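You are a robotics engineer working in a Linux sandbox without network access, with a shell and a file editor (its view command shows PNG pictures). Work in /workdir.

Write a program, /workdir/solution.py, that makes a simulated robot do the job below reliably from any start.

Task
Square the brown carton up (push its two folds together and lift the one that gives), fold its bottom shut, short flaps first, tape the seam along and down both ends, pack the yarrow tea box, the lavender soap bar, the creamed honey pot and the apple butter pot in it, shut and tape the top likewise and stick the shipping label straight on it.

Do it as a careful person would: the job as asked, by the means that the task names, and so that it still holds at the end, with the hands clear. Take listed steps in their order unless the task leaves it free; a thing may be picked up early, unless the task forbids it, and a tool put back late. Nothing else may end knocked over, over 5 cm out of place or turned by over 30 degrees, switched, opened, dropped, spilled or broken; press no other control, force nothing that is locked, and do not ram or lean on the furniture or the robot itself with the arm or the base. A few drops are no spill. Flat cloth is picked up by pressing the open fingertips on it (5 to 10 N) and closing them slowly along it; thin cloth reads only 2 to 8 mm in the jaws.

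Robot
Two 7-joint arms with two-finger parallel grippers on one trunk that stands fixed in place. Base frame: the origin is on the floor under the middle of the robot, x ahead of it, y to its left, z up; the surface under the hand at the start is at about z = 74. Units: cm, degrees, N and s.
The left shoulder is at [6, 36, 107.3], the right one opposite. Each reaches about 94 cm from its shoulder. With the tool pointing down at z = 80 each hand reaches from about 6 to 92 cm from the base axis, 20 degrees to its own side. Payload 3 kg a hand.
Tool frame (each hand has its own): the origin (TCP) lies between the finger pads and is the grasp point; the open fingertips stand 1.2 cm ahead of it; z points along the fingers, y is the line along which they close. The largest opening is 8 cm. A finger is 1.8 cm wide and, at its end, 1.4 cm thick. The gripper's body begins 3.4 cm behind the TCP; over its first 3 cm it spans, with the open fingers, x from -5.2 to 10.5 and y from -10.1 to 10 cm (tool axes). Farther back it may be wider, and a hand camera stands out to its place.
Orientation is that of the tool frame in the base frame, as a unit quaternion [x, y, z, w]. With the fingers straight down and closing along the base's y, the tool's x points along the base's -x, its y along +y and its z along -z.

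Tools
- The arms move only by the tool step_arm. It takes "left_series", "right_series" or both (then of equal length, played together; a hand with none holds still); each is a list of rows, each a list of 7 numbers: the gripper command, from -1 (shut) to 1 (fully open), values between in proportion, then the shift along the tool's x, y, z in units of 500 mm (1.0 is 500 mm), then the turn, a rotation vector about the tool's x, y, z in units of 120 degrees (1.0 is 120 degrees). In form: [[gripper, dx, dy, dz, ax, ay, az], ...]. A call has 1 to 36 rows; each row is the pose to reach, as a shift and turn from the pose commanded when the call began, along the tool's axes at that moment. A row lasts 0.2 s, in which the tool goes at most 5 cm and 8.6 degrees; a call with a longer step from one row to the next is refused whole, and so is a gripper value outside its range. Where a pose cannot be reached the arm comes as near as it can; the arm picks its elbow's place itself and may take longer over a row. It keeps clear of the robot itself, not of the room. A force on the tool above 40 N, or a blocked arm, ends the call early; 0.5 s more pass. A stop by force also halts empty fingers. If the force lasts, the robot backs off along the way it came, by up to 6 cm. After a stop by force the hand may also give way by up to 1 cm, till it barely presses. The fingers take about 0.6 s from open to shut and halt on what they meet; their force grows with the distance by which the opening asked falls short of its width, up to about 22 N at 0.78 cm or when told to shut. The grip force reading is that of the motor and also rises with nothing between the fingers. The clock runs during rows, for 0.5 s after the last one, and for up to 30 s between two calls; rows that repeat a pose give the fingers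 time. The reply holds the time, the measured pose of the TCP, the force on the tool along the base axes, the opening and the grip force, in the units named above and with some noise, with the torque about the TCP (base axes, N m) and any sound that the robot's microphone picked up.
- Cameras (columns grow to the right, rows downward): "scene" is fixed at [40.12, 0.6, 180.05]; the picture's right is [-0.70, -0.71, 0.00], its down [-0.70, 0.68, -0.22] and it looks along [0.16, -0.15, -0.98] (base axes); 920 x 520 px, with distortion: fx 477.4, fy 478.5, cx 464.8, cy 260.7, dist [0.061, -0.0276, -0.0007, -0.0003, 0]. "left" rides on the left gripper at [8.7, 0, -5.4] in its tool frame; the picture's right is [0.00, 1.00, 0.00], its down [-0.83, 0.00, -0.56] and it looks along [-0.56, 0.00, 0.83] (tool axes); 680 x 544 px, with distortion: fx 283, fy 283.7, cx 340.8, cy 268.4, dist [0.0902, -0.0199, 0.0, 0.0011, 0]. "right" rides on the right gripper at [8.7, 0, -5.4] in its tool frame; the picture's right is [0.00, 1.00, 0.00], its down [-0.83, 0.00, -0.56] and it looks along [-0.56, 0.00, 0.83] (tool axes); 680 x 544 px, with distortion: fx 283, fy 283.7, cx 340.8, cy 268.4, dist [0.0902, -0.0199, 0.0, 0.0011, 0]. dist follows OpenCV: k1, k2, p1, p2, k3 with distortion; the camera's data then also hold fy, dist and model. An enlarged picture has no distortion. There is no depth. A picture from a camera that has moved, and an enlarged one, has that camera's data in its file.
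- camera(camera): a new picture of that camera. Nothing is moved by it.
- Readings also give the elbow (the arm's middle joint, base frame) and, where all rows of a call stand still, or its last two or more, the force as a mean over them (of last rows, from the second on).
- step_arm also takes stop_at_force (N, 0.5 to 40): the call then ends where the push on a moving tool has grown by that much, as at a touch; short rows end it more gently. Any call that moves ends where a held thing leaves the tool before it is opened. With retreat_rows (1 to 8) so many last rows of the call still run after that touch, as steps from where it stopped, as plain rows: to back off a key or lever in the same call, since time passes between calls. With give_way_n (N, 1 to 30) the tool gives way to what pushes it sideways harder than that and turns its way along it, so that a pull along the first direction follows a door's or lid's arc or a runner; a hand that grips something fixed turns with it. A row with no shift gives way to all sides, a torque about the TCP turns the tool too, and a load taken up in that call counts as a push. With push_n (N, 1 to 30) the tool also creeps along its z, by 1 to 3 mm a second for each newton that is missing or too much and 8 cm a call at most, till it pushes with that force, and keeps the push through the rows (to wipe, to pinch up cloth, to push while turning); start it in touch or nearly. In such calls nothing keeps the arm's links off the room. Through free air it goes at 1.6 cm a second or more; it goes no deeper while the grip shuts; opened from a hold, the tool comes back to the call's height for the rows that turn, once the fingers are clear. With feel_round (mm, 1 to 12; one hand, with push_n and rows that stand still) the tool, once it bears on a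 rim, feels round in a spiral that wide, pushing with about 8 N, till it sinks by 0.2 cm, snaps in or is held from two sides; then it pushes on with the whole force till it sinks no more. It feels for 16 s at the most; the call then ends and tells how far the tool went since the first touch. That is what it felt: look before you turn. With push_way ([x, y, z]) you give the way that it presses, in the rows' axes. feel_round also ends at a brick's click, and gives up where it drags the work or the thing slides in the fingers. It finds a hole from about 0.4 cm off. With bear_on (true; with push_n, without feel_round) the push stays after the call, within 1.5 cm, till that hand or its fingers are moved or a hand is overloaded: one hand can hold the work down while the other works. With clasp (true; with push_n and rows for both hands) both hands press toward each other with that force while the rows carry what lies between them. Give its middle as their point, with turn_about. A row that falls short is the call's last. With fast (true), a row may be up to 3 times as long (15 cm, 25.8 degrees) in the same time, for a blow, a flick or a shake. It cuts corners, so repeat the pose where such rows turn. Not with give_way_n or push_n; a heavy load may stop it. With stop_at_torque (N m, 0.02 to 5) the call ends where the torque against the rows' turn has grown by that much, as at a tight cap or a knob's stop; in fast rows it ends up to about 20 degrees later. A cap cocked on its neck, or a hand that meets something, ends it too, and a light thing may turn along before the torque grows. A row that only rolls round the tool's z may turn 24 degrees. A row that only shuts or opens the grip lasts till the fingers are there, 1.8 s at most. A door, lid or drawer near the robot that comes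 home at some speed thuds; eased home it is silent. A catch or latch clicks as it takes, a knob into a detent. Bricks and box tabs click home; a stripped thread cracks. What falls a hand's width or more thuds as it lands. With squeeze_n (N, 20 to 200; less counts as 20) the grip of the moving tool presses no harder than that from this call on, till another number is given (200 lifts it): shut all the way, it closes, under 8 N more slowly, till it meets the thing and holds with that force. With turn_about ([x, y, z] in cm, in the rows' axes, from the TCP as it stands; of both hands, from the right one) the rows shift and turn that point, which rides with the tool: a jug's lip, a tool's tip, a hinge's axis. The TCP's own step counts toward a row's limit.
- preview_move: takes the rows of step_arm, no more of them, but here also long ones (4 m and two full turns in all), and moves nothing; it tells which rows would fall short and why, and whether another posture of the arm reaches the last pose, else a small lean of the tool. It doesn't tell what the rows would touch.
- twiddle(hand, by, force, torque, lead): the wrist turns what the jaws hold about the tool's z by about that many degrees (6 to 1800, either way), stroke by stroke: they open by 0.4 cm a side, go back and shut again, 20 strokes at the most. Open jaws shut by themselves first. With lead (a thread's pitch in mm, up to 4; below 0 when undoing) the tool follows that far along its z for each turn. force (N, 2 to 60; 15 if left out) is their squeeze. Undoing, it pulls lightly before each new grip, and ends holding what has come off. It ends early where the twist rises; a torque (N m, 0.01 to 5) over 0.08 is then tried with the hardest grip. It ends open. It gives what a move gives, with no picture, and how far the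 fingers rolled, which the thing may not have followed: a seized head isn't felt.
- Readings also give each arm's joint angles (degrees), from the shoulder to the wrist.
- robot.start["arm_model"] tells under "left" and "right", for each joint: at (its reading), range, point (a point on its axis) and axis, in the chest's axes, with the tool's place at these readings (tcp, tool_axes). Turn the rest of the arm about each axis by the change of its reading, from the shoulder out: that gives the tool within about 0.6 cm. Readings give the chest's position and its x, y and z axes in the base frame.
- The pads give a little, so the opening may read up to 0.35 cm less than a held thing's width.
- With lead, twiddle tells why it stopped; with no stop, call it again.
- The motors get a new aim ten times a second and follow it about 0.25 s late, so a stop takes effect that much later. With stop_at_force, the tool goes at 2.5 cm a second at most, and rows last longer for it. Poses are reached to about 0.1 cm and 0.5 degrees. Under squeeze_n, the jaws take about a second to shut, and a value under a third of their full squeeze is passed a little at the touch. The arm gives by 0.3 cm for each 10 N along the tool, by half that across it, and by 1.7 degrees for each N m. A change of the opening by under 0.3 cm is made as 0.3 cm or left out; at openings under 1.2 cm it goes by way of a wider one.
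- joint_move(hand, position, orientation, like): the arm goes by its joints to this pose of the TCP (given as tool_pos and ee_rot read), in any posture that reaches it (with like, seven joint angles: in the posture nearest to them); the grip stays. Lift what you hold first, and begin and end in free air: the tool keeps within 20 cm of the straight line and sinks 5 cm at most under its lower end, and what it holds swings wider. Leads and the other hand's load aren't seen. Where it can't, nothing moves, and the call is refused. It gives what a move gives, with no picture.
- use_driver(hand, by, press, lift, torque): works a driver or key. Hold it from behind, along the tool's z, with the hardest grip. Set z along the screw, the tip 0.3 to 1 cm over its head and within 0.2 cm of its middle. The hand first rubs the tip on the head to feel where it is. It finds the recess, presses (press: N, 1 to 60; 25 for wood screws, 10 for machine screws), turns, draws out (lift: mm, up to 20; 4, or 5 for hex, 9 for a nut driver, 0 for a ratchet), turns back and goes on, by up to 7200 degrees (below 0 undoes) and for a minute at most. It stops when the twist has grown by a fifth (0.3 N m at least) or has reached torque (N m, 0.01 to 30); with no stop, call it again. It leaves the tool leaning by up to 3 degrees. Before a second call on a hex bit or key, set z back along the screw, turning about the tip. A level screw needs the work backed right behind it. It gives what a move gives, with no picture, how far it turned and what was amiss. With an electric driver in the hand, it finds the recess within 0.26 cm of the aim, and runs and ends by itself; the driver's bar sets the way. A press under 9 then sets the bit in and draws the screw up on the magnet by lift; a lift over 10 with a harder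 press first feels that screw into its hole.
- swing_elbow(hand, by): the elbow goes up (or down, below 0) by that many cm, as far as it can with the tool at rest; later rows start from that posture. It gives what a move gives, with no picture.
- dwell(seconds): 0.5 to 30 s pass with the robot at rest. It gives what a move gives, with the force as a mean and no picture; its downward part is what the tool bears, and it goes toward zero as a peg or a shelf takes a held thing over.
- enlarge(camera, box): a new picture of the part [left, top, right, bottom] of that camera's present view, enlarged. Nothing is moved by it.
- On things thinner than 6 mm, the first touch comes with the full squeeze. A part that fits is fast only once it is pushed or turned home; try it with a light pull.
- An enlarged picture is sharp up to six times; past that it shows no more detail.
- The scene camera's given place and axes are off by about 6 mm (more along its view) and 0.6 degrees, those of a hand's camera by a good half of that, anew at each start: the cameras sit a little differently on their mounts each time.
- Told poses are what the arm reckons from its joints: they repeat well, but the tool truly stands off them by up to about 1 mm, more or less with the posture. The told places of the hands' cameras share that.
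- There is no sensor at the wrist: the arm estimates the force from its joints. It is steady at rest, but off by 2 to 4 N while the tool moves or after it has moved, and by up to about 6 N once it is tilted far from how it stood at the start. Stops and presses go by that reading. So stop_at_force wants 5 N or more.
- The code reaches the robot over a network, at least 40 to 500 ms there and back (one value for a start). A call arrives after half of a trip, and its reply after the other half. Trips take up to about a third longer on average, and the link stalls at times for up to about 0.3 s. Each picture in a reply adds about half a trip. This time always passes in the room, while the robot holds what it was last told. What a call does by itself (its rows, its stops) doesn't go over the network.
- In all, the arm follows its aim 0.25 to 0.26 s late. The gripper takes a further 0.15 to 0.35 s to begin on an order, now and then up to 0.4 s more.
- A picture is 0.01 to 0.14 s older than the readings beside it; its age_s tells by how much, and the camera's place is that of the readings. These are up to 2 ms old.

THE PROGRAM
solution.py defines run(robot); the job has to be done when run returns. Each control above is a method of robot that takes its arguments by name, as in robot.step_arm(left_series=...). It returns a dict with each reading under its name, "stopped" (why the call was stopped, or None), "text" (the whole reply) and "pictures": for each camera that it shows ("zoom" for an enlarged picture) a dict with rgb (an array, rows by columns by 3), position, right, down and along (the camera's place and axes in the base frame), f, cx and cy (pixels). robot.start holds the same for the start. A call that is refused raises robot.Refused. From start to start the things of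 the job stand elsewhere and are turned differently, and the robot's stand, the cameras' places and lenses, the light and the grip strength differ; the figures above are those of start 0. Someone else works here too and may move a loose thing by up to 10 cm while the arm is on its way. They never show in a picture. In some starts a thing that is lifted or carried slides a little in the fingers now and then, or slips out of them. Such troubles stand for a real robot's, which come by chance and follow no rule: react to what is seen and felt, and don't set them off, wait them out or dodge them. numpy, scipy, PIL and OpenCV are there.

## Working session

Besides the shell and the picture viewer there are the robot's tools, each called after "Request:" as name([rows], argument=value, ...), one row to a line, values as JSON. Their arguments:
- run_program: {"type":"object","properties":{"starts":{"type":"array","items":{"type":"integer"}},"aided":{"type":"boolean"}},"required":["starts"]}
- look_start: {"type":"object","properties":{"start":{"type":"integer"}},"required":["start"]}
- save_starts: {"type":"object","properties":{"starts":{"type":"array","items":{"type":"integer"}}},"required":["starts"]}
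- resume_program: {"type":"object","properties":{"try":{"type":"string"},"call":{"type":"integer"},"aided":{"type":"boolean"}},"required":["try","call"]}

Start 0 reads:
t: 0.0
left_tool_pos: [59.88, 16.62, 104.78]
left_ee_rot: [0.0, 1.0, 0.001, 0.0]
left_ft_force: [0.0, 0.0, 0.0]
left_moment: [0.0, 0.0, 0.0]
left_width: 8.01
left_finger_force: 0.0
left_joint angles: [15.6, 5.5, 4.3, 115.2, -0.5, 59.4, 20.1]
left_elbow: [16.62, 32.4, 138.0]
right_tool_pos: [49.44, -26.93, 105.83]
right_ee_rot: [0.0, 1.0, 0.0, 0.0]
right_ft_force: [0.0, 0.0, 0.0]
right_moment: [0.0, 0.0, 0.0]
right_width: 8.01
right_finger_force: 0.0
right_joint angles: [6.7, -17.0, 4.9, 139.1, 1.7, 57.9, 10.5]
right_elbow: [4.5, -35.5, 139.9]
chest position: [0.01, 0.01, 107.3]
chest axes: [[1.0, -0.0002, 0.0], [0.0002, 1.0, 0.0], [0.0, 0.0, 1.0]]
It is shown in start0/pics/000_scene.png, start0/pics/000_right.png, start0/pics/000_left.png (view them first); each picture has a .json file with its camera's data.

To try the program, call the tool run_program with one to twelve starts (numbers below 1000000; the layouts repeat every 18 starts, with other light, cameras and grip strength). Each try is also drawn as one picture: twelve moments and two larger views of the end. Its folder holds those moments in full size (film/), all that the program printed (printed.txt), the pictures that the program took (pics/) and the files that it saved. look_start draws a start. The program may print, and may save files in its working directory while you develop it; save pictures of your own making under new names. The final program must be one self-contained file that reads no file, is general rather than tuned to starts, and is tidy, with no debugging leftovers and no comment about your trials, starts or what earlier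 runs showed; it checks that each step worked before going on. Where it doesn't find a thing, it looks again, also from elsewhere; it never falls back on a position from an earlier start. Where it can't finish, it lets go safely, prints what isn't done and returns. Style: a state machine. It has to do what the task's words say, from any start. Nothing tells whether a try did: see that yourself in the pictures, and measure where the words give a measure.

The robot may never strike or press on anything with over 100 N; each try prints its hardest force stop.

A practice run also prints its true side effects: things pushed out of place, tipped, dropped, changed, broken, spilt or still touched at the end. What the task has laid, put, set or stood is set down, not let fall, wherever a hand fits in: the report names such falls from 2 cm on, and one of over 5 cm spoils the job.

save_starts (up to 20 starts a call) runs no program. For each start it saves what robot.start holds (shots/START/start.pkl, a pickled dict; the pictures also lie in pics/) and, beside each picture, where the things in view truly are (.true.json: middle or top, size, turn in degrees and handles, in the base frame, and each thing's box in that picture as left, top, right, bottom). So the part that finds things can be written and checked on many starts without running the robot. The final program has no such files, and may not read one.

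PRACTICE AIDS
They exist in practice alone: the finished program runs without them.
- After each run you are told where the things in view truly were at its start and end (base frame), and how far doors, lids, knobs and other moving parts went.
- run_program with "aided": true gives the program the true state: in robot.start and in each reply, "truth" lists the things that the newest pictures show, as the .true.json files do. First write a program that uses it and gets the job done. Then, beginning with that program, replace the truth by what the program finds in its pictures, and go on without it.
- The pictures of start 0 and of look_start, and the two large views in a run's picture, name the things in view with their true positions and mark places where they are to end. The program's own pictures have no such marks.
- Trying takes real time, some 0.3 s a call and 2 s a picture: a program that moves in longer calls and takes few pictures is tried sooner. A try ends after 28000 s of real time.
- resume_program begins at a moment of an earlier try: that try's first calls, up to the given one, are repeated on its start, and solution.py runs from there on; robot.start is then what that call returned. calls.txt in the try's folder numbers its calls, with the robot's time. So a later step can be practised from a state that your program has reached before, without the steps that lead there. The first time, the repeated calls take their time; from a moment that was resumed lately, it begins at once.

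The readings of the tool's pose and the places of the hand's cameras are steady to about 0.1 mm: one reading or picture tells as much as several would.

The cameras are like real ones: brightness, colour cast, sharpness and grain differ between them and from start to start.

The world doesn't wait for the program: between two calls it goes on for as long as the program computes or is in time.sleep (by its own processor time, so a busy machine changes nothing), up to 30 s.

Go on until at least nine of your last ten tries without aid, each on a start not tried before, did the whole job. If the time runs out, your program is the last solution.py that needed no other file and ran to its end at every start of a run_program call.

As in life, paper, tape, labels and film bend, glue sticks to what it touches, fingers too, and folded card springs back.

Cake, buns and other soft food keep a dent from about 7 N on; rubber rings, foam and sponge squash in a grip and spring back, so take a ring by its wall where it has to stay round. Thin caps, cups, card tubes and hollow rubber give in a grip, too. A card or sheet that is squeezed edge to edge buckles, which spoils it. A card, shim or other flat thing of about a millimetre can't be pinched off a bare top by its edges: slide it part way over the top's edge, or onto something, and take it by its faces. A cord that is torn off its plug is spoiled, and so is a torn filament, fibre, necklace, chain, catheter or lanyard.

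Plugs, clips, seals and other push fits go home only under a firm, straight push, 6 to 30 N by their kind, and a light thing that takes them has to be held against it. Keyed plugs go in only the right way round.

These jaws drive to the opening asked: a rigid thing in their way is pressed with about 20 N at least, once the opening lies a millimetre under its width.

```bash
cd /workdir; ls -laR . | head -50; nproc; free -g; python3 -c "import sys; print(sys.version)"; pip list 2>/dev/null
```

```text
.:
total 16
drwxr-xr-x  4 agent agent 4096 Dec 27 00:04 .
drwxr-xr-x 22 root  root  4096 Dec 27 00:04 ..
drwxr-xr-x  2 agent agent 4096 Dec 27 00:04 pics
drwxr-xr-x  3 agent agent 4096 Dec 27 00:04 start0

./pics:
total 8
drwxr-xr-x 2 agent agent 4096 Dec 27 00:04 .
drwxr-xr-x 4 agent agent 4096 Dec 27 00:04 ..

./start0:
total 12
drwxr-xr-x 3 agent agent 4096 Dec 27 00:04 .
drwxr-xr-x 4 agent agent 4096 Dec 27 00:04 ..
drwxr-xr-x 2 agent agent 4096 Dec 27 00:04 pics

./start0/pics:
total 1852
drwxr-xr-x 2 agent agent   4096 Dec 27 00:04 .
drwxr-xr-x 3 agent agent   4096 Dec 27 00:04 ..
-rw-r--r-- 1 agent agent    266 Jan  1  1970 000_left.json
-rw-r--r-- 1 agent agent 576581 Jan  1  1970 000_left.png
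-rw-r--r-- 1 agent agent    270 Jan  1  1970 000_right.json
-rw-r--r-- 1 agent agent 551443 Jan  1  1970 000_right.png
-rw-r--r-- 1 agent agent    272 Jan  1  1970 000_scene.json
-rw-r--r-- 1 agent agent 742444 Jan  1  1970 000_scene.png
2
               total        used        free      shared  buff/cache   available
Mem:               3           0           3           0           0           3
Swap:              0           0           0
3.13.15 (main, Aug  5 2026, 12:25:43) [GCC 15.3.0]
```

View /workdir/start0/pics/000_scene.png

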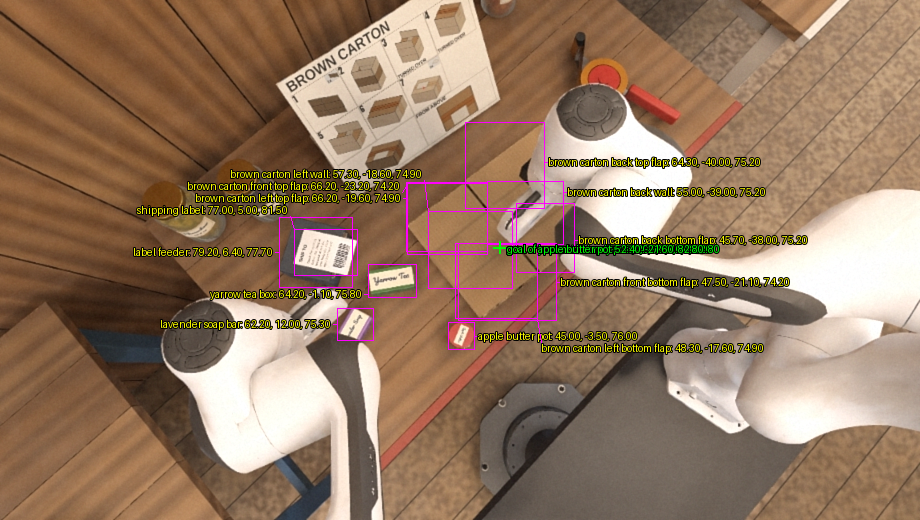

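View /workdir/start0/pics/000_left.png

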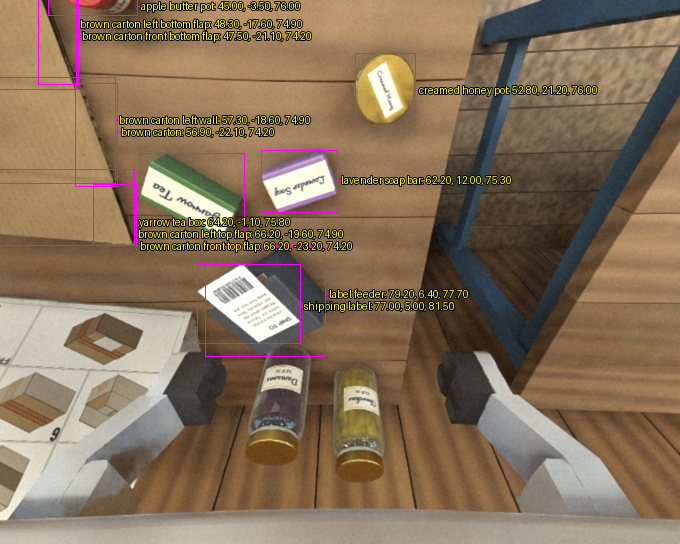

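View /workdir/start0/pics/000_right.png

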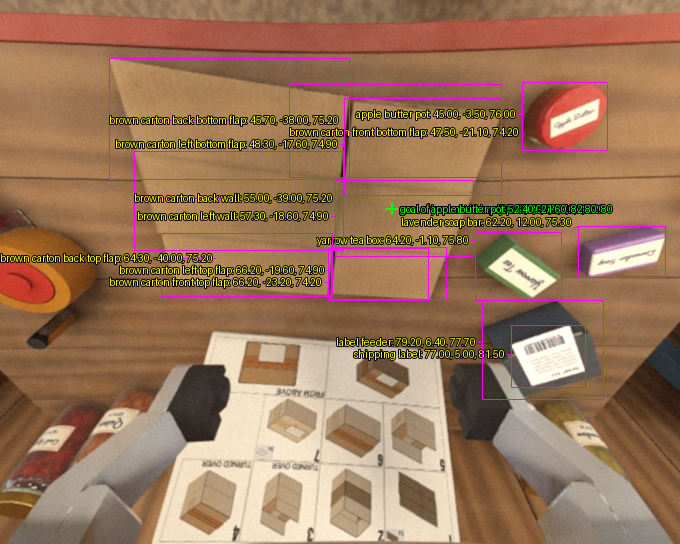

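Request:
save_starts(starts=[0,1,2,3,4,5,6,7,8,9,10,11,12,13,14,15,16,17])

```text
shots/0: start.pkl, pics/000_scene.true.json, pics/000_right.true.json, pics/000_left.true.json
shots/1: start.pkl, pics/000_scene.true.json, pics/000_right.true.json, pics/000_left.true.json
shots/2: start.pkl, pics/000_scene.true.json, pics/000_right.true.json, pics/000_left.true.json
shots/3: start.pkl, pics/000_scene.true.json, pics/000_right.true.json, pics/000_left.true.json
shots/4: start.pkl, pics/000_scene.true.json, pics/000_right.true.json, pics/000_left.true.json
shots/5: start.pkl, pics/000_scene.true.json, pics/000_right.true.json, pics/000_left.true.json
shots/6: start.pkl, pics/000_scene.true.json, pics/000_right.true.json, pics/000_left.true.json
shots/7: start.pkl, pics/000_scene.true.json, pics/000_right.true.json, pics/000_left.true.json
shots/8: start.pkl, pics/000_scene.true.json, pics/000_right.true.json, pics/000_left.true.json
shots/9: start.pkl, pics/000_scene.true.json, pics/000_right.true.json, pics/000_left.true.json
shots/10: start.pkl, pics/000_scene.true.json, pics/000_right.true.json, pics/000_left.true.json
shots/11: start.pkl, pics/000_scene.true.json, pics/000_right.true.json, pics/000_left.true.json
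shots/12: start.pkl, pics/000_scene.true.json, pics/000_right.true.json, pics/000_left.true.json
shots/13: start.pkl, pics/000_scene.true.json, pics/000_right.true.json, pics/000_left.true.json
shots/14: start.pkl, pics/000_scene.true.json, pics/000_right.true.json, pics/000_left.true.json
shots/15: start.pkl, pics/000_scene.true.json, pics/000_right.true.json, pics/000_left.true.json
shots/16: start.pkl, pics/000_scene.true.json, pics/000_right.true.json, pics/000_left.true.json
shots/17: start.pkl, pics/000_scene.true.json, pics/000_right.true.json, pics/000_left.true.json
```

```bash
cd /workdir; cat start0/pics/*.json; ls -R . | head -60; python3 -c "
import numpy, scipy, cv2, PIL; print(numpy.__version__, scipy.__version__, cv2.__version__, PIL.__version__)"; python3 -c "import matplotlib" ; python3 -c "import mujoco"
```

```text
{"position": [51.2, 16.61, 110.16], "right": [0.002, 1.0, 0.0017], "down": [0.8277, -0.0026, 0.5612], "along": [0.5611, 0.0003, -0.8277], "f": 283.0, "cx": 340.8, "cy": 268.4, "fy": 283.7, "dist": [0.0902, -0.0199, 0.0, 0.0011, 0], "model": "radial", "age_s": 0.022}{"position": [40.86, -26.96, 111.22], "right": [0.0013, 1.0, 0.0003], "down": [0.8274, -0.0012, 0.5614], "along": [0.5614, -0.0006, -0.8275], "f": 283.0, "cx": 340.8, "cy": 268.4, "fy": 283.7, "dist": [0.0902, -0.0199, 0.0, 0.0011, 0], "model": "radial", "age_s": 0.034}{"position": [40.12, 0.6, 180.05], "right": [-0.7012, -0.713, 0.0], "down": [-0.6959, 0.6843, -0.2178], "along": [0.1553, -0.1527, -0.976], "f": 477.4, "cx": 464.8, "cy": 260.7, "fy": 478.5, "dist": [0.061, -0.0276, -0.0007, -0.0003, 0], "model": "radial", "age_s": 0.092}.:
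pics
shots
start0

./pics:

./shots:
0
1
10
11
12
13
14
15
16
17
2
3
4
5
6
7
8
9

./shots/0:
pics
start.pkl

./shots/0/pics:
000_left.json
000_left.png
000_left.true.json
000_right.json
000_right.png
000_right.true.json
000_scene.json
000_scene.png
000_scene.true.json

./shots/1:
pics
start.pkl

./shots/1/pics:
000_left.json
000_left.png
000_left.true.json
000_right.json
000_right.png
000_right.true.json
000_scene.json
000_scene.png
000_scene.true.json

./shots/10:
pics
start.pkl
2.3.5 1.16.1 4.12.0 12.3.0Traceback (most recent call last):
  File "<string>", line 1, in <module>
    import matplotlib
ModuleNotFoundError: No module named 'matplotlib'
```

```bash
cd /workdir; python3 -c "
import pickle, json
s=pickle.load(open('shots/0/start.pkl','rb'))
for k,v in s.items():
    if k=='pictures':
        for c,p in v.items(): print(c,{a:(b.shape if hasattr(b,'shape') and b.ndim>1 else b) for a,b in p.items()})
    else: print(k,':',v)
"; for c in scene left right; do echo; echo $c; cat shots/0/pics/000_$c.true.json; done
```

```text
stopped : None
text : t: 0.0
left_tool_pos: [59.88, 16.62, 104.78]
left_ee_rot: [0.0, 1.0, 0.001, 0.0]
left_ft_force: [0.0, 0.0, 0.0]
left_moment: [0.0, 0.0, 0.0]
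left_width: 8.01
left_finger_force: 0.0
left_joint angles: [15.6, 5.5, 4.3, 115.2, -0.5, 59.4, 20.1]
left_elbow: [16.62, 32.4, 138.0]
right_tool_pos: [49.44, -26.93, 105.83]
right_ee_rot: [0.0, 1.0, 0.0, 0.0]
right_ft_force: [0.0, 0.0, 0.0]
right_moment: [0.0, 0.0, 0.0]
right_width: 8.01
right_finger_force: 0.0
right_joint angles: [6.7, -17.0, 4.9, 139.1, 1.7, 57.9, 10.5]
right_elbow: [4.5, -35.5, 139.9]
chest position: [0.01, 0.01, 107.3]
chest axes: [[1.0, -0.0002, 0.0], [0.0002, 1.0, 0.0], [0.0, 0.0, 1.0]]
t : 0.0
left_tool_pos : [59.88, 16.62, 104.78]
left_ee_rot : [0.0, 1.0, 0.001, 0.0]
left_ft_force : [0.0, 0.0, 0.0]
left_moment : [0.0, 0.0, 0.0]
left_width : 8.01
left_finger_force : 0.0
left_joint angles : [15.6, 5.5, 4.3, 115.2, -0.5, 59.4, 20.1]
left_elbow : [16.62, 32.4, 138.0]
right_tool_pos : [49.44, -26.93, 105.83]
right_ee_rot : [0.0, 1.0, 0.0, 0.0]
right_ft_force : [0.0, 0.0, 0.0]
right_moment : [0.0, 0.0, 0.0]
right_width : 8.01
right_finger_force : 0.0
right_joint angles : [6.7, -17.0, 4.9, 139.1, 1.7, 57.9, 10.5]
right_elbow : [4.5, -35.5, 139.9]
chest position : [0.01, 0.01, 107.3]
chest axes : [[1.0, -0.0002, 0.0], [0.0002, 1.0, 0.0], [0.0, 0.0, 1.0]]
scene {'position': array([ 40.12,   0.6 , 180.05]), 'right': array([-0.7012, -0.713 ,  0.    ]), 'down': array([-0.6959,  0.6843, -0.2178]), 'along': array([ 0.1553, -0.1527, -0.976 ]), 'f': 477.4, 'cx': 464.8, 'cy': 260.7, 'fy': 478.5, 'dist': array([ 0.061 , -0.0276, -0.0007, -0.0003,  0.    ]), 'model': 'radial', 'age_s': 0.092, 'rgb': (520, 920, 3)}
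right {'position': array([ 40.86, -26.96, 111.22]), 'right': array([1.3e-03, 1.0e+00, 3.0e-04]), 'down': array([ 0.8274, -0.0012,  0.5614]), 'along': array([ 5.614e-01, -6.000e-04, -8.275e-01]), 'f': 283.0, 'cx': 340.8, 'cy': 268.4, 'fy': 283.7, 'dist': array([ 0.0902, -0.0199,  0.    ,  0.0011,  0.    ]), 'model': 'radial', 'age_s': 0.034, 'rgb': (544, 680, 3)}
left {'position': array([ 51.2 ,  16.61, 110.16]), 'right': array([0.002 , 1.    , 0.0017]), 'down': array([ 0.8277, -0.0026,  0.5612]), 'along': array([ 5.611e-01,  3.000e-04, -8.277e-01]), 'f': 283.0, 'cx': 340.8, 'cy': 268.4, 'fy': 283.7, 'dist': array([ 0.0902, -0.0199,  0.    ,  0.0011,  0.    ]), 'model': 'radial', 'age_s': 0.022, 'rgb': (544, 680, 3)}
arm_model : {'left': {'at': [15.56, 5.5, 4.34, 115.19, -0.54, 59.37, 20.13], 'range': [[-164.0, 164.0], [-99.0, 99.0], [-164.0, 164.0], [6.0, 174.0], [-164.0, 164.0], [-33.0, 179.0], [-209.0, 119.0]], 'point': [[6.0, 36.0, 0.0], [6.0, 36.0, 0.0], [8.92, 35.19, 31.45], [16.64, 32.39, 30.67], [51.62, 19.64, 18.17], [51.62, 19.64, 18.17], [59.88, 16.62, 7.46]], 'axis': [[0.0, 0.0, -1.0], [0.2682, 0.9634, 0.0], [-0.0923, 0.0257, -0.9954], [0.3401, 0.9404, -0.0073], [-0.8075, 0.296, 0.5102], [0.3446, 0.9388, 0.0008], [0.0004, -0.0011, 1.0]], 'slides': [False, False, False, False, False, False, False], 'tcp': [59.88, 16.63, -2.54], 'tool_axes': [[-1.0, 0.0005, 0.0004], [0.0005, 1.0, 0.0011], [-0.0004, 0.0011, -1.0]]}, 'right': {'at': [6.72, -17.01, 4.88, 139.07, 1.67, 57.91, 10.5], 'range': [[-164.0, 164.0], [-99.0, 99.0], [-164.0, 164.0], [6.0, 174.0], [-164.0, 164.0], [-33.0, 179.0], [-209.0, 119.0]], 'point': [[6.0, -36.0, 0.0], [6.0, -36.0, 0.0], [-3.18, -37.08, 30.22], [4.54, -35.47, 32.62], [40.79, -28.51, 19.2], [40.79, -28.51, 19.2], [49.44, -26.91, 8.5]],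 'axis': [[0.0, 0.0, 1.0], [-0.117, 0.9931, 0.0], [-0.2906, -0.0342, 0.9562], [-0.1972, 0.98, -0.0249], [0.833, 0.1542, -0.5314], [-0.1821, 0.9833, -0.0002], [-0.0002, -0.0002, -1.0]], 'slides': [False, False, False, False, False, False, False], 'tcp': [49.44, -26.91, -1.5], 'tool_axes': [[-1.0, 0.0002, 0.0002], [0.0002, 1.0, -0.0002], [-0.0002, -0.0002, -1.0]]}}

scene
{"time_s": 0.0, "things": [{"name": "brown carton", "centre": [56.9, -22.1, 74.2], "size": [24.0, 10.1, 0.4], "yaw": -96.0, "tilt": 0, "foot_top_z": [74.0, 74.3]}, {"name": "yarrow tea box", "centre": [64.2, -1.1, 75.8], "size": [9.5, 5.2, 3.6], "yaw": -124.0, "tilt": 0, "foot_top_z": [74.0, 77.6], "box": [368, 264, 416, 297]}, {"name": "brown carton inside", "top": [52.4, -21.6, 82.8], "size": [22.8, 15.8], "yaw": -96.0}, {"name": "lavender soap bar", "centre": [62.2, 12.0, 75.3], "size": [8.0, 5.0, 2.6], "yaw": -72.0, "tilt": 0, "foot_top_z": [74.0, 76.6], "box": [337, 308, 373, 340]}, {"name": "creamed honey pot", "centre": [52.8, 21.2, 76.0], "size": [5.4, 5.4, 4.1], "yaw": 30.0, "tilt": 0, "foot_top_z": [74.0, 78.1]}, {"name": "apple butter pot", "centre": [45.0, -3.5, 76.0], "size": [5.4, 5.4, 4.1], "yaw": 113.0, "tilt": 0, "foot_top_z": [74.0, 78.1], "box": [448, 322, 474, 349]}, {"name": "shipping label", "centre": [77.0, 5.0, 81.5], "size": [7.6, 11.4, 0.0], "yaw": -57.0, "tilt": 0, "foot_top_z": [81.4, 81.6], "box": [294, 229, 357, 275]}, {"name": "brown carton front bottom flap", "centre": [47.5, -21.1, 74.2], "handles": [[44.5, -16.8, 74.2]], "moves": "turns", "axis": [0.11, 0.99, 0.0], "pivot": [51.8, -21.6, 74.2], "now": 0.0, "shut_open": [90.0, 0.0], "box": [458, 243, 556, 320]}, {"name": "brown carton left bottom flap", "centre": [48.3, -17.6, 74.9], "handles": [[44.6, -20.0, 75.0]], "moves":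 "turns", "axis": [-0.11, -0.99, 0.03], "pivot": [52.6, -18.1, 74.9], "now": 0.0, "shut_open": [90.0, 0.0], "box": [455, 243, 537, 318]}, {"name": "brown carton back bottom flap", "centre": [45.7, -38.0, 75.2], "handles": [[41.8, -41.5, 75.2]], "moves": "turns", "axis": [-0.11, -0.99, 0.0], "pivot": [50.0, -38.5, 75.2], "now": 0.0, "shut_open": [90.0, 0.0], "box": [516, 203, 574, 272]}, {"name": "brown carton left wall", "centre": [57.3, -18.6, 74.9], "moves": "turns", "axis": [-0.99, 0.11, 0.0], "pivot": [56.3, -27.1, 75.0], "now": 2.0, "shut_open": [90.0, 0.0], "box": [428, 211, 512, 288]}, {"name": "brown carton back wall", "centre": [55.0, -39.0, 75.2], "moves": "turns", "axis": [-0.99, 0.11, 0.0], "pivot": [53.7, -50.9, 75.0], "now": 178.0, "shut_open": [90.0, 0.0], "box": [487, 181, 563, 244]}, {"name": "label feeder", "centre": [79.2, 6.4, 77.7], "size": [12.0, 11.8, 7.5], "yaw": -57.0, "tilt": 0, "foot_top_z": [74.0, 81.5], "box": [279, 217, 352, 287]}, {"name": "brown carton left top flap", "centre": [66.2, -19.6, 74.9], "handles": [[69.6, -20.0, 74.9]], "moves": "turns", "axis": [0.11, 0.99, -0.03], "pivot": [61.9, -19.2, 74.9], "now": 0.0, "shut_open": [90.0, 0.0], "box": [407, 183, 487, 254]}, {"name": "brown carton front top flap", "centre": [66.2, -23.2, 74.2], "handles": [[69.6, -23.5, 74.2]], "moves": "turns", "axis": [-0.11, -0.99, 0.0], "pivot": [61.9, -22.7, 74.2], "now": 0.0, "shut_open": [90.0, 0.0], "box": [406, 182, 487, 251]}, {"name": "brown carton back top flap", "centre": [64.3, -40.0, 75.2], "handles": [[67.8, -40.4, 75.2]], "moves": "turns", "axis": [0.11, 0.99, 0.0], "pivot": [60.0, -39.6, 75.2], "now": 0.0, "shut_open": [90.0, 0.0], "box": [465, 122, 544, 208]}]}
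left
{"time_s": 0.0, "things": [{"name": "brown carton", "centre": [56.9, -22.1, 74.2], "size": [24.0, 10.1, 0.4], "yaw": -96.0, "tilt": 0, "foot_top_z": [74.0, 74.3], "box": [75, 83, 117, 186]}, {"name": "yarrow tea box", "centre": [64.2, -1.1, 75.8], "size": [9.5, 5.2, 3.6], "yaw": -124.0, "tilt": 0, "foot_top_z": [74.0, 77.6], "box": [139, 153, 244, 239]}, {"name": "brown carton inside", "top": [52.4, -21.6, 82.8], "size": [22.8, 15.8], "yaw": -96.0}, {"name": "lavender soap bar", "centre": [62.2, 12.0, 75.3], "size": [8.0, 5.0, 2.6], "yaw": -72.0, "tilt": 0, "foot_top_z": [74.0, 76.6], "box": [261, 150, 337, 212]}, {"name": "creamed honey pot", "centre": [52.8, 21.2, 76.0], "size": [5.4, 5.4, 4.1], "yaw": 30.0, "tilt": 0, "foot_top_z": [74.0, 78.1], "box": [355, 53, 415, 125]}, {"name": "apple butter pot", "centre": [45.0, -3.5, 76.0], "size": [5.4, 5.4, 4.1], "yaw": 113.0, "tilt": 0, "foot_top_z": [74.0, 78.1], "box": [48, -17, 137, 15]}, {"name": "shipping label", "centre": [77.0, 5.0, 81.5], "size": [7.6, 11.4, 0.0], "yaw": -57.0, "tilt": 0, "foot_top_z": [81.4, 81.6], "box": [197, 264, 300, 343]}, {"name": "brown carton front bottom flap", "centre": [47.5, -21.1, 74.2], "handles": [[44.5, -16.8, 74.2]], "moves": "turns", "axis": [0.11, 0.99, 0.0], "pivot": [51.8, -21.6, 74.2], "now": 0.0, "shut_open": [90.0, 0.0], "box": [38, -17, 78, 84]}, {"name": "brown carton left bottom flap", "centre": [48.3, -17.6, 74.9], "handles": [[44.6, -20.0, 75.0]], "moves": "turns", "axis": [-0.11, -0.99, 0.03], "pivot": [52.6, -18.1, 74.9], "now": 0.0, "shut_open": [90.0, 0.0], "box": [-15, -18, 76, 89]}, {"name": "brown carton back bottom flap", "centre": [45.7, -38.0, 75.2], "handles": [[41.8, -41.5, 75.2]], "moves": "turns", "axis": [-0.11, -0.99, 0.0], "pivot": [50.0, -38.5, 75.2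], "now": 0.0, "shut_open": [90.0, 0.0]}, {"name": "brown carton left wall", "centre": [57.3, -18.6, 74.9], "moves": "turns", "axis": [-0.99, 0.11, 0.0], "pivot": [56.3, -27.1, 75.0], "now": 2.0, "shut_open": [90.0, 0.0], "box": [-13, 77, 115, 183]}, {"name": "brown carton back wall", "centre": [55.0, -39.0, 75.2], "moves": "turns", "axis": [-0.99, 0.11, 0.0], "pivot": [53.7, -50.9, 75.0], "now": 178.0, "shut_open": [90.0, 0.0]}, {"name": "label feeder", "centre": [79.2, 6.4, 77.7], "size": [12.0, 11.8, 7.5], "yaw": -57.0, "tilt": 0, "foot_top_z": [74.0, 81.5], "box": [205, 246, 325, 356]}, {"name": "brown carton left top flap", "centre": [66.2, -19.6, 74.9], "handles": [[69.6, -20.0, 74.9]], "moves": "turns", "axis": [0.11, 0.99, -0.03], "pivot": [61.9, -19.2, 74.9], "now": 0.0, "shut_open": [90.0, 0.0], "box": [-10, 169, 134, 245]}, {"name": "brown carton front top flap", "centre": [66.2, -23.2, 74.2], "handles": [[69.6, -23.5, 74.2]], "moves": "turns", "axis": [-0.11, -0.99, 0.0], "pivot": [61.9, -22.7, 74.2], "now": 0.0, "shut_open": [90.0, 0.0], "box": [93, 184, 136, 245]}, {"name": "brown carton back top flap", "centre": [64.3, -40.0, 75.2], "handles": [[67.8, -40.4, 75.2]], "moves": "turns", "axis": [0.11, 0.99, 0.0], "pivot": [60.0, -39.6, 75.2], "now": 0.0, "shut_open": [90.0, 0.0]}]}
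right
{"time_s": 0.0, "things": [{"name": "brown carton", "centre": [56.9, -22.1, 74.2], "size": [24.0, 10.1, 0.4], "yaw": -96.0, "tilt": 0, "foot_top_z": [74.0, 74.3]}, {"name": "yarrow tea box", "centre": [64.2, -1.1, 75.8], "size": [9.5, 5.2, 3.6], "yaw": -124.0, "tilt": 0, "foot_top_z": [74.0, 77.6], "box": [475, 232, 561, 300]}, {"name": "brown carton inside", "top": [52.4, -21.6, 82.8], "size": [22.8, 15.8], "yaw": -96.0}, {"name": "lavender soap bar", "centre": [62.2, 12.0, 75.3], "size": [8.0, 5.0, 2.6], "yaw": -72.0, "tilt": 0, "foot_top_z": [74.0, 76.6], "box": [578, 226, 665, 277]}, {"name": "creamed honey pot", "centre": [52.8, 21.2, 76.0], "size": [5.4, 5.4, 4.1], "yaw": 30.0, "tilt": 0, "foot_top_z": [74.0, 78.1]}, {"name": "apple butter pot", "centre": [45.0, -3.5, 76.0], "size": [5.4, 5.4, 4.1], "yaw": 113.0, "tilt": 0, "foot_top_z": [74.0, 78.1], "box": [522, 82, 607, 150]}, {"name": "shipping label", "centre": [77.0, 5.0, 81.5], "size": [7.6, 11.4, 0.0], "yaw": -57.0, "tilt": 0, "foot_top_z": [81.4, 81.6], "box": [511, 325, 585, 387]}, {"name": "brown carton front bottom flap", "centre": [47.5, -21.1, 74.2], "handles": [[44.5, -16.8, 74.2]], "moves": "turns", "axis": [0.11, 0.99, 0.0], "pivot": [51.8, -21.6, 74.2], "now": 0.0, "shut_open": [90.0, 0.0], "box": [289, 84, 501, 177]}, {"name": "brown carton left bottom flap", "centre": [48.3, -17.6, 74.9], "handles": [[44.6, -20.0, 75.0]], "moves": "turns", "axis": [-0.11, -0.99, 0.03], "pivot": [52.6, -18.1, 74.9], "now": 0.0, "shut_open": [90.0, 0.0], "box": [344, 98, 501, 195]}, {"name": "brown carton back bottom flap", "centre": [45.7, -38.0, 75.2], "handles": [[41.8, -41.5, 75.2]], "moves": "turns", "axis": [-0.11, -0.99, 0.0], "pivot": [50.0, -38.5, 75.2], "now": 0.0, "shut_open": [90.0, 0.0], "box":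 [109, 58, 349, 179]}, {"name": "brown carton left wall", "centre": [57.3, -18.6, 74.9], "moves": "turns", "axis": [-0.99, 0.11, 0.0], "pivot": [56.3, -27.1, 75.0], "now": 2.0, "shut_open": [90.0, 0.0], "box": [335, 180, 473, 256]}, {"name": "brown carton back wall", "centre": [55.0, -39.0, 75.2], "moves": "turns", "axis": [-0.99, 0.11, 0.0], "pivot": [53.7, -50.9, 75.0], "now": 178.0, "shut_open": [90.0, 0.0], "box": [134, 151, 343, 250]}, {"name": "label feeder", "centre": [79.2, 6.4, 77.7], "size": [12.0, 11.8, 7.5], "yaw": -57.0, "tilt": 0, "foot_top_z": [74.0, 81.5], "box": [482, 300, 603, 399]}, {"name": "brown carton left top flap", "centre": [66.2, -19.6, 74.9], "handles": [[69.6, -20.0, 74.9]], "moves": "turns", "axis": [0.11, 0.99, -0.03], "pivot": [61.9, -19.2, 74.9], "now": 0.0, "shut_open": [90.0, 0.0], "box": [331, 247, 446, 299]}, {"name": "brown carton front top flap", "centre": [66.2, -23.2, 74.2], "handles": [[69.6, -23.5, 74.2]], "moves": "turns", "axis": [-0.11, -0.99, 0.0], "pivot": [61.9, -22.7, 74.2], "now": 0.0, "shut_open": [90.0, 0.0], "box": [328, 248, 428, 300]}, {"name": "brown carton back top flap", "centre": [64.3, -40.0, 75.2], "handles": [[67.8, -40.4, 75.2]], "moves": "turns", "axis": [0.11, 0.99, 0.0], "pivot": [60.0, -39.6, 75.2], "now": 0.0, "shut_open": [90.0, 0.0], "box": [161, 233, 332, 296]}]}
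```

View /workdir/shots/0/pics/000_scene.png

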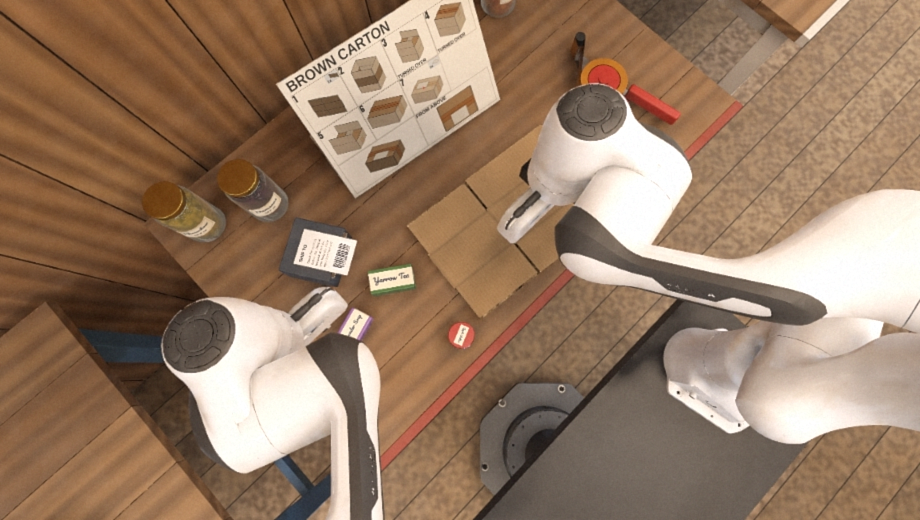

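```bash
cd /workdir; mkdir -p dev; python3 -c "
import cv2, numpy as np
for g in range(3):
    ims=[cv2.imread(f'shots/{i}/pics/000_scene.png') for i in range(g*6,g*6+6)]
    for k,im in enumerate(ims): cv2.putText(im,str(g*6+k),(10,40),0,1.2,(0,255,0),2)
    ims=[cv2.resize(i,(920,520)) for i in ims]
    m=np.vstack([np.hstack(ims[r*2:r*2+2]) for r in range(3)])
    cv2.imwrite(f'dev/m{g}.jpg',m)
"
python3 -c "
import json,pickle
for i in range(18):
    T={}
    for c in ['scene','left','right']:
        for t in json.load(open(f'shots/{i}/pics/000_{c}.true.json'))['things']: T[t['name']]=t
    s=pickle.load(open(f'shots/{i}/start.pkl','rb'))
    print('==',i,s['left_tool_pos'],s['right_tool_pos'],s['chest position'],s['pictures']['scene']['position'],s['pictures']['scene']['rgb'].shape,s['pictures']['left']['rgb'].shape)
    for n,t in T.items():
        if 'flap' in n or 'wall' in n: continue
        print('   ',n,t.get('centre',t.get('top')),t.get('size'),t.get('yaw'),t.get('handles',''))
"
```

```text
== 0 [59.88, 16.62, 104.78] [49.44, -26.93, 105.83] [0.01, 0.01, 107.3] [ 40.12   0.6  180.05] (520, 920, 3) (544, 680, 3)
    brown carton [56.9, -22.1, 74.2] [24.0, 10.1, 0.4] -96.0 
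    yarrow tea box [64.2, -1.1, 75.8] [9.5, 5.2, 3.6] -124.0 
    brown carton inside [52.4, -21.6, 82.8] [22.8, 15.8] -96.0 
    lavender soap bar [62.2, 12.0, 75.3] [8.0, 5.0, 2.6] -72.0 
    creamed honey pot [52.8, 21.2, 76.0] [5.4, 5.4, 4.1] 30.0 
    apple butter pot [45.0, -3.5, 76.0] [5.4, 5.4, 4.1] 113.0 
    shipping label [77.0, 5.0, 81.5] [7.6, 11.4, 0.0] -57.0 
    label feeder [79.2, 6.4, 77.7] [12.0, 11.8, 7.5] -57.0 
== 1 [66.47, 20.99, 105.57] [46.33, -23.15, 108.52] [-0.02, 0.0, 107.3] [ 23.59   4.79 177.23] (520, 920, 3) (544, 680, 3)
    brown carton [51.5, -18.8, 74.2] [24.0, 10.1, 0.4] -82.0 
    yarrow tea box [70.3, -6.6, 75.8] [9.5, 5.2, 3.6] 137.0 
    brown carton inside [47.1, -19.4, 82.8] [22.8, 15.8] -82.0 
    lavender soap bar [57.5, 16.4, 75.3] [8.0, 5.0, 2.6] -48.0 
    creamed honey pot [46.9, 6.4, 76.0] [5.4, 5.4, 4.1] -151.0 
    apple butter pot [44.4, 19.4, 76.0] [5.4, 5.4, 4.1] -18.0 
    shipping label [74.9, 18.7, 81.5] [7.6, 11.4, 0.0] -59.0 
    label feeder [77.1, 20.0, 77.7] [12.0, 11.8, 7.5] -59.0 
    jar of damsons [97.0, 17.0, 82.2] [8.6, 8.6, 16.5] -95.0 
== 2 [55.98, 13.73, 98.34] [45.33, -24.85, 107.83] [0.01, 0.01, 107.3] [ 16.05  19.11 209.37] (520, 920, 3) (544, 680, 3)
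    brown carton [55.7, -20.6, 74.2] [24.0, 10.1, 0.4] -87.0 
    yarrow tea box [55.1, 5.5, 75.8] [9.5, 5.2, 3.6] 154.0 
    brown carton inside [51.3, -20.8, 82.8] [22.8, 15.8] -87.0 
    lavender soap bar [75.3, -8.5, 75.3] [8.0, 5.0, 2.6] -45.0 
    creamed honey pot [45.3, 19.0, 76.0] [5.4, 5.4, 4.1] 99.0 
    apple butter pot [54.7, 24.6, 76.0] [5.4, 5.4, 4.1] 169.0 
    shipping label [74.2, 11.6, 81.5] [7.6, 11.4, 0.0] -92.0 
    label feeder [76.8, 11.5, 77.7] [12.0, 11.8, 7.5] -92.0 
== 3 [58.14, 23.21, 103.49] [46.01, -24.75, 104.52] [-0.0, 0.01, 107.3] [ 32.72   8.03 177.71] (520, 920, 3) (544, 680, 3)
    brown carton [56.2, -19.3, 74.2] [24.0, 10.1, 0.4] -70.0 
    yarrow tea box [56.1, -0.1, 75.8] [9.5, 5.2, 3.6] 16.0 
    brown carton inside [52.0, -20.9, 82.8] [22.8, 15.8] -70.0 
    lavender soap bar [63.9, 24.2, 75.3] [8.0, 5.0, 2.6] 140.0 
    creamed honey pot [46.1, 2.4, 76.0] [5.4, 5.4, 4.1] 88.0 
    apple butter pot [48.6, 22.9, 76.0] [5.4, 5.4, 4.1] -52.0 
    shipping label [70.0, 5.0, 81.5] [7.6, 11.4, 0.0] -64.0 
    label feeder [72.3, 6.2, 77.7] [12.0, 11.8, 7.5] -64.0 
== 4 [52.39, 33.63, 104.14] [53.81, -22.47, 108.71] [0.01, 0.0, 107.3] [ 22.5  -63.89 148.41] (520, 920, 3) (544, 680, 3)
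    brown carton [51.6, -9.9, 74.2] [24.0, 10.1, 0.4] -91.0 
    yarrow tea box [56.6, 12.9, 75.8] [9.5, 5.2, 3.6] -37.0 
    brown carton inside [47.1, -9.8, 82.8] [22.8, 15.8] -91.0 
    lavender soap bar [57.4, 29.9, 75.3] [8.0, 5.0, 2.6] -162.0 
    creamed honey pot [68.4, 10.5, 76.0] [5.4, 5.4, 4.1] -148.0 
    apple butter pot [43.2, 13.6, 76.0] [5.4, 5.4, 4.1] -96.0 
    shipping label [72.2, 26.2, 81.5] [7.6, 11.4, 0.0] -112.0 
    label feeder [74.6, 25.2, 77.7] [12.0, 11.8, 7.5] -112.0 
== 5 [59.11, 21.56, 98.55] [50.98, -21.46, 105.84] [-0.0, 0.01, 107.29] [ 59.11 -18.14 179.44] (520, 920, 3) (544, 680, 3)
    brown carton [71.5, -13.3, 74.2] [24.0, 10.1, 0.4] -92.0 
    yarrow tea box [65.4, 6.7, 75.8] [9.5, 5.2, 3.6] -138.0 
    brown carton inside [67.0, -13.1, 82.8] [22.8, 15.8] -92.0 
    lavender soap bar [77.8, 8.4, 75.3] [8.0, 5.0, 2.6] 158.0 
    creamed honey pot [59.5, 16.3, 76.0] [5.4, 5.4, 4.1] 4.0 
    apple butter pot [67.4, 19.2, 76.0] [5.4, 5.4, 4.1] -19.0 
    shipping label [89.0, 8.6, 81.5] [7.6, 11.4, 0.0] -98.0 
    label feeder [91.6, 8.2, 77.7] [12.0, 11.8, 7.5] -98.0 
== 6 [49.82, 13.58, 103.04] [55.59, -31.81, 102.45] [0.0, 0.01, 107.29] [ 43.29  -5.49 179.25] (520, 920, 3) (544, 680, 3)
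    brown carton [58.3, -18.2, 74.2] [24.0, 10.1, 0.4] -88.0 
    yarrow tea box [65.7, 0.2, 75.8] [9.5, 5.2, 3.6] -20.0 
    brown carton inside [53.9, -18.3, 82.8] [22.8, 15.8] -88.0 
    lavender soap bar [66.4, 20.6, 75.3] [8.0, 5.0, 2.6] -129.0 
    creamed honey pot [61.4, 10.1, 76.0] [5.4, 5.4, 4.1] 30.0 
    apple butter pot [51.2, 17.3, 76.0] [5.4, 5.4, 4.1] -129.0 
    shipping label [81.3, 8.0, 81.5] [7.6, 11.4, 0.0] -96.0 
    label feeder [83.8, 7.7, 77.7] [12.0, 11.8, 7.5] -96.0 
== 7 [57.08, 19.11, 98.12] [63.1, -25.12, 99.77] [0.0, -0.0, 107.3] [ 36.36   8.9  173.36] (520, 920, 3) (544, 680, 3)
    brown carton [61.9, -14.5, 74.2] [24.0, 10.1, 0.4] -79.0 
    yarrow tea box [61.1, 4.5, 75.8] [9.5, 5.2, 3.6] -18.0 
    brown carton inside [57.5, -15.4, 82.8] [22.8, 15.8] -79.0 
    lavender soap bar [54.3, 19.5, 75.3] [8.0, 5.0, 2.6] -151.0 
    creamed honey pot [50.4, 9.7, 76.0] [5.4, 5.4, 4.1] 20.0 
    apple butter pot [72.5, 7.0, 76.0] [5.4, 5.4, 4.1] -38.0 
    shipping label [82.2, 20.4, 81.5] [7.6, 11.4, 0.0] -97.0 
    label feeder [84.8, 20.1, 77.7] [12.0, 11.8, 7.5] -97.0 
== 8 [51.32, 11.08, 102.27] [41.81, -30.25, 107.67] [0.0, -0.0, 107.3] [ 39.55 -22.8  179.88] (520, 920, 3) (544, 680, 3)
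    brown carton [56.8, -24.2, 74.2] [24.0, 10.1, 0.4] -90.0 
    yarrow tea box [56.6, -6.0, 75.8] [9.5, 5.2, 3.6] 133.0 
    brown carton inside [52.4, -24.2, 82.8] [22.8, 15.8] -90.0 
    lavender soap bar [57.3, 4.5, 75.3] [8.0, 5.0, 2.6] 158.0 
    creamed honey pot [40.0, 3.2, 76.0] [5.4, 5.4, 4.1] 143.0 
    apple butter pot [58.0, 20.8, 76.0] [5.4, 5.4, 4.1] -142.0 
    shipping label [73.0, 8.0, 81.5] [7.6, 11.4, 0.0] -90.0 
    label feeder [75.6, 8.0, 77.7] [12.0, 11.8, 7.5] -90.0 
== 9 [56.14, 18.82, 107.52] [47.07, -27.55, 108.4] [0.01, -0.01, 107.3] [ 47.86 -70.51 160.71] (520, 920, 3) (544, 680, 3)
    brown carton [64.8, -23.2, 74.2] [24.0, 10.1, 0.4] -110.0 
    yarrow tea box [56.3, 25.2, 75.8] [9.5, 5.2, 3.6] 164.0 
    brown carton inside [60.7, -21.6, 82.8] [22.8, 15.8] -110.0 
    lavender soap bar [50.9, 3.1, 75.3] [8.0, 5.0, 2.6] 53.0 
    creamed honey pot [61.9, 9.6, 76.0] [5.4, 5.4, 4.1] -7.0 
    apple butter pot [67.7, 19.1, 76.0] [5.4, 5.4, 4.1] -129.0 
    shipping label [78.2, 6.3, 81.5] [7.6, 11.4, 0.0] -92.0 
    label feeder [80.8, 6.2, 77.7] [12.0, 11.8, 7.5] -92.0 
== 10 [57.55, 25.32, 103.9] [62.72, -17.26, 108.76] [-0.01, 0.0, 107.31] [ 42.46 -73.34 144.73] (520, 920, 3) (544, 680, 3)
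    brown carton [51.9, -9.3, 74.2] [24.0, 10.1, 0.4] -76.0 
    yarrow tea box [66.7, 28.5, 75.8] [9.5, 5.2, 3.6] 173.0 
    brown carton inside [47.5, -10.5, 82.8] [22.8, 15.8] -76.0 
    lavender soap bar [58.1, 17.7, 75.3] [8.0, 5.0, 2.6] -165.0 
    creamed honey pot [44.5, 11.7, 76.0] [5.4, 5.4, 4.1] -168.0 
    apple butter pot [46.5, 28.1, 76.0] [5.4, 5.4, 4.1] 136.0 
    shipping label [77.3, 21.2, 81.5] [7.6, 11.4, 0.0] -92.0 
    label feeder [79.9, 21.2, 77.7] [12.0, 11.8, 7.5] -92.0 
    carton leaflet [89.2, -14.9, 87.3] [42.0, 19.3, 26.5] -81.0 
== 11 [48.41, 29.68, 106.44] [60.72, -17.44, 102.83] [0.01, 0.01, 107.3] [ 16.27 -89.2  170.92] (520, 920, 3) (544, 680, 3)
    brown carton [58.7, -9.7, 74.2] [24.0, 10.1, 0.4] -85.0 
    yarrow tea box [61.8, 33.3, 75.8] [9.5, 5.2, 3.6] 178.0 
    brown carton inside [54.3, -10.1, 82.8] [22.8, 15.8] -85.0 
    lavender soap bar [71.1, 12.4, 75.3] [8.0, 5.0, 2.6] 124.0 
    creamed honey pot [52.0, 14.6, 76.0] [5.4, 5.4, 4.1] 72.0 
    apple butter pot [50.4, 30.9, 76.0] [5.4, 5.4, 4.1] 98.0 
    shipping label [85.3, 16.8, 81.5] [7.6, 11.4, 0.0] -74.0 
== 12 [58.32, 11.98, 98.48] [45.32, -25.46, 102.31] [-0.02, -0.0, 107.29] [ 36.86   3.7  179.53] (520, 920, 3) (544, 680, 3)
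    brown carton [56.0, -21.5, 74.2] [24.0, 10.1, 0.4] -90.0 
    yarrow tea box [61.5, -0.4, 75.8] [9.5, 5.2, 3.6] 110.0 
    brown carton inside [51.5, -21.5, 82.8] [22.8, 15.8] -90.0 
    lavender soap bar [62.2, 11.8, 75.3] [8.0, 5.0, 2.6] 166.0 
    creamed honey pot [52.1, 19.8, 76.0] [5.4, 5.4, 4.1] 59.0 
    apple butter pot [44.7, 0.2, 76.0] [5.4, 5.4, 4.1] -135.0 
    shipping label [73.0, 8.0, 81.5] [7.6, 11.4, 0.0] -90.0 
    label feeder [75.6, 8.0, 77.7] [12.0, 11.8, 7.5] -90.0 
== 13 [56.85, 27.7, 106.37] [61.47, -20.59, 100.1] [-0.01, -0.0, 107.3] [ 12.23  -6.16 210.1 ] (520, 920, 3) (544, 680, 3)
    brown carton [59.0, -11.0, 74.2] [24.0, 10.1, 0.4] -104.0 
    yarrow tea box [61.0, 12.0, 75.8] [9.5, 5.2, 3.6] 104.0 
    brown carton inside [54.6, -10.0, 82.8] [22.8, 15.8] -104.0 
    lavender soap bar [61.5, 25.7, 75.3] [8.0, 5.0, 2.6] 85.0 
    creamed honey pot [46.9, 29.4, 76.0] [5.4, 5.4, 4.1] 174.0 
    apple butter pot [47.5, 10.1, 76.0] [5.4, 5.4, 4.1] 73.0 
    shipping label [73.0, 18.0, 81.5] [7.6, 11.4, 0.0] -90.0 
    carton leaflet [90.9, -20.0, 87.3] [42.0, 19.3, 26.5] -90.0 
== 14 [56.75, 17.52, 101.33] [55.05, -31.32, 104.97] [-0.01, -0.01, 107.29] [ 42.87   0.93 176.21] (520, 920, 3) (544, 680, 3)
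    brown carton [66.5, -24.7, 74.2] [24.0, 10.1, 0.4] -113.0 
    yarrow tea box [66.2, -2.2, 75.8] [9.5, 5.2, 3.6] 39.0 
    brown carton inside [62.4, -22.9, 82.8] [22.8, 15.8] -113.0 
    lavender soap bar [78.9, -4.3, 75.3] [8.0, 5.0, 2.6] 75.0 
    creamed honey pot [56.4, 10.9, 76.0] [5.4, 5.4, 4.1] -156.0 
    apple butter pot [53.2, 0.8, 76.0] [5.4, 5.4, 4.1] 40.0 
    shipping label [75.8, 11.6, 81.5] [7.6, 11.4, 0.0] -83.0 
    label feeder [78.4, 11.9, 77.7] [12.0, 11.8, 7.5] -83.0 
== 15 [63.69, 19.44, 104.5] [46.03, -26.69, 108.89] [-0.01, 0.01, 107.29] [ 46.98 -14.93 181.19] (520, 920, 3) (544, 680, 3)
    brown carton [64.6, -17.6, 74.2] [24.0, 10.1, 0.4] -88.0 
    yarrow tea box [78.6, -0.3, 75.8] [9.5, 5.2, 3.6] 59.0 
    brown carton inside [60.2, -17.7, 82.8] [22.8, 15.8] -88.0 
    lavender soap bar [89.5, -5.1, 75.3] [8.0, 5.0, 2.6] 96.0 
    creamed honey pot [68.7, 6.1, 76.0] [5.4, 5.4, 4.1] 107.0 
    apple butter pot [63.6, 22.1, 76.0] [5.4, 5.4, 4.1] -81.0 
    shipping label [84.3, 13.4, 81.5] [7.6, 11.4, 0.0] -76.0 
    label feeder [86.9, 14.0, 77.7] [12.0, 11.8, 7.5] -76.0 
== 16 [47.44, 21.37, 107.9] [61.15, -23.44, 98.23] [0.01, 0.0, 107.3] [ 31.62  12.53 175.12] (520, 920, 3) (544, 680, 3)
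    brown carton [55.4, -15.6, 74.2] [24.0, 10.1, 0.4] -78.0 
    yarrow tea box [63.7, 15.7, 75.8] [9.5, 5.2, 3.6] 102.0 
    brown carton inside [51.0, -16.5, 82.8] [22.8, 15.8] -78.0 
    lavender soap bar [54.1, 30.2, 75.3] [8.0, 5.0, 2.6] 110.0 
    creamed honey pot [52.0, 15.5, 76.0] [5.4, 5.4, 4.1] 108.0 
    apple butter pot [47.5, 5.2, 76.0] [5.4, 5.4, 4.1] -79.0 
    shipping label [83.3, 17.6, 81.5] [7.6, 11.4, 0.0] -61.0 
    carton leaflet [89.1, -16.3, 87.3] [42.0, 19.3, 26.5] -96.0 
== 17 [57.93, 13.98, 105.66] [47.62, -21.18, 108.31] [0.01, -0.0, 107.29] [  8.43 -73.06 145.96] (520, 920, 3) (544, 680, 3)
    brown carton [55.4, -20.5, 74.2] [24.0, 10.1, 0.4] -72.0 
    yarrow tea box [54.6, 3.3, 75.8] [9.5, 5.2, 3.6] 146.0 
    brown carton inside [51.2, -21.9, 82.8] [22.8, 15.8] -72.0 
    lavender soap bar [52.6, 15.3, 75.3] [8.0, 5.0, 2.6] 149.0 
    creamed honey pot [37.8, 7.0, 76.0] [5.4, 5.4, 4.1] -73.0 
    apple butter pot [52.6, 24.6, 76.0] [5.4, 5.4, 4.1] -83.0 
    shipping label [73.6, 12.8, 81.5] [7.6, 11.4, 0.0] -121.0 
    label feeder [75.8, 11.4, 77.7] [12.0, 11.8, 7.5] -121.0 
```

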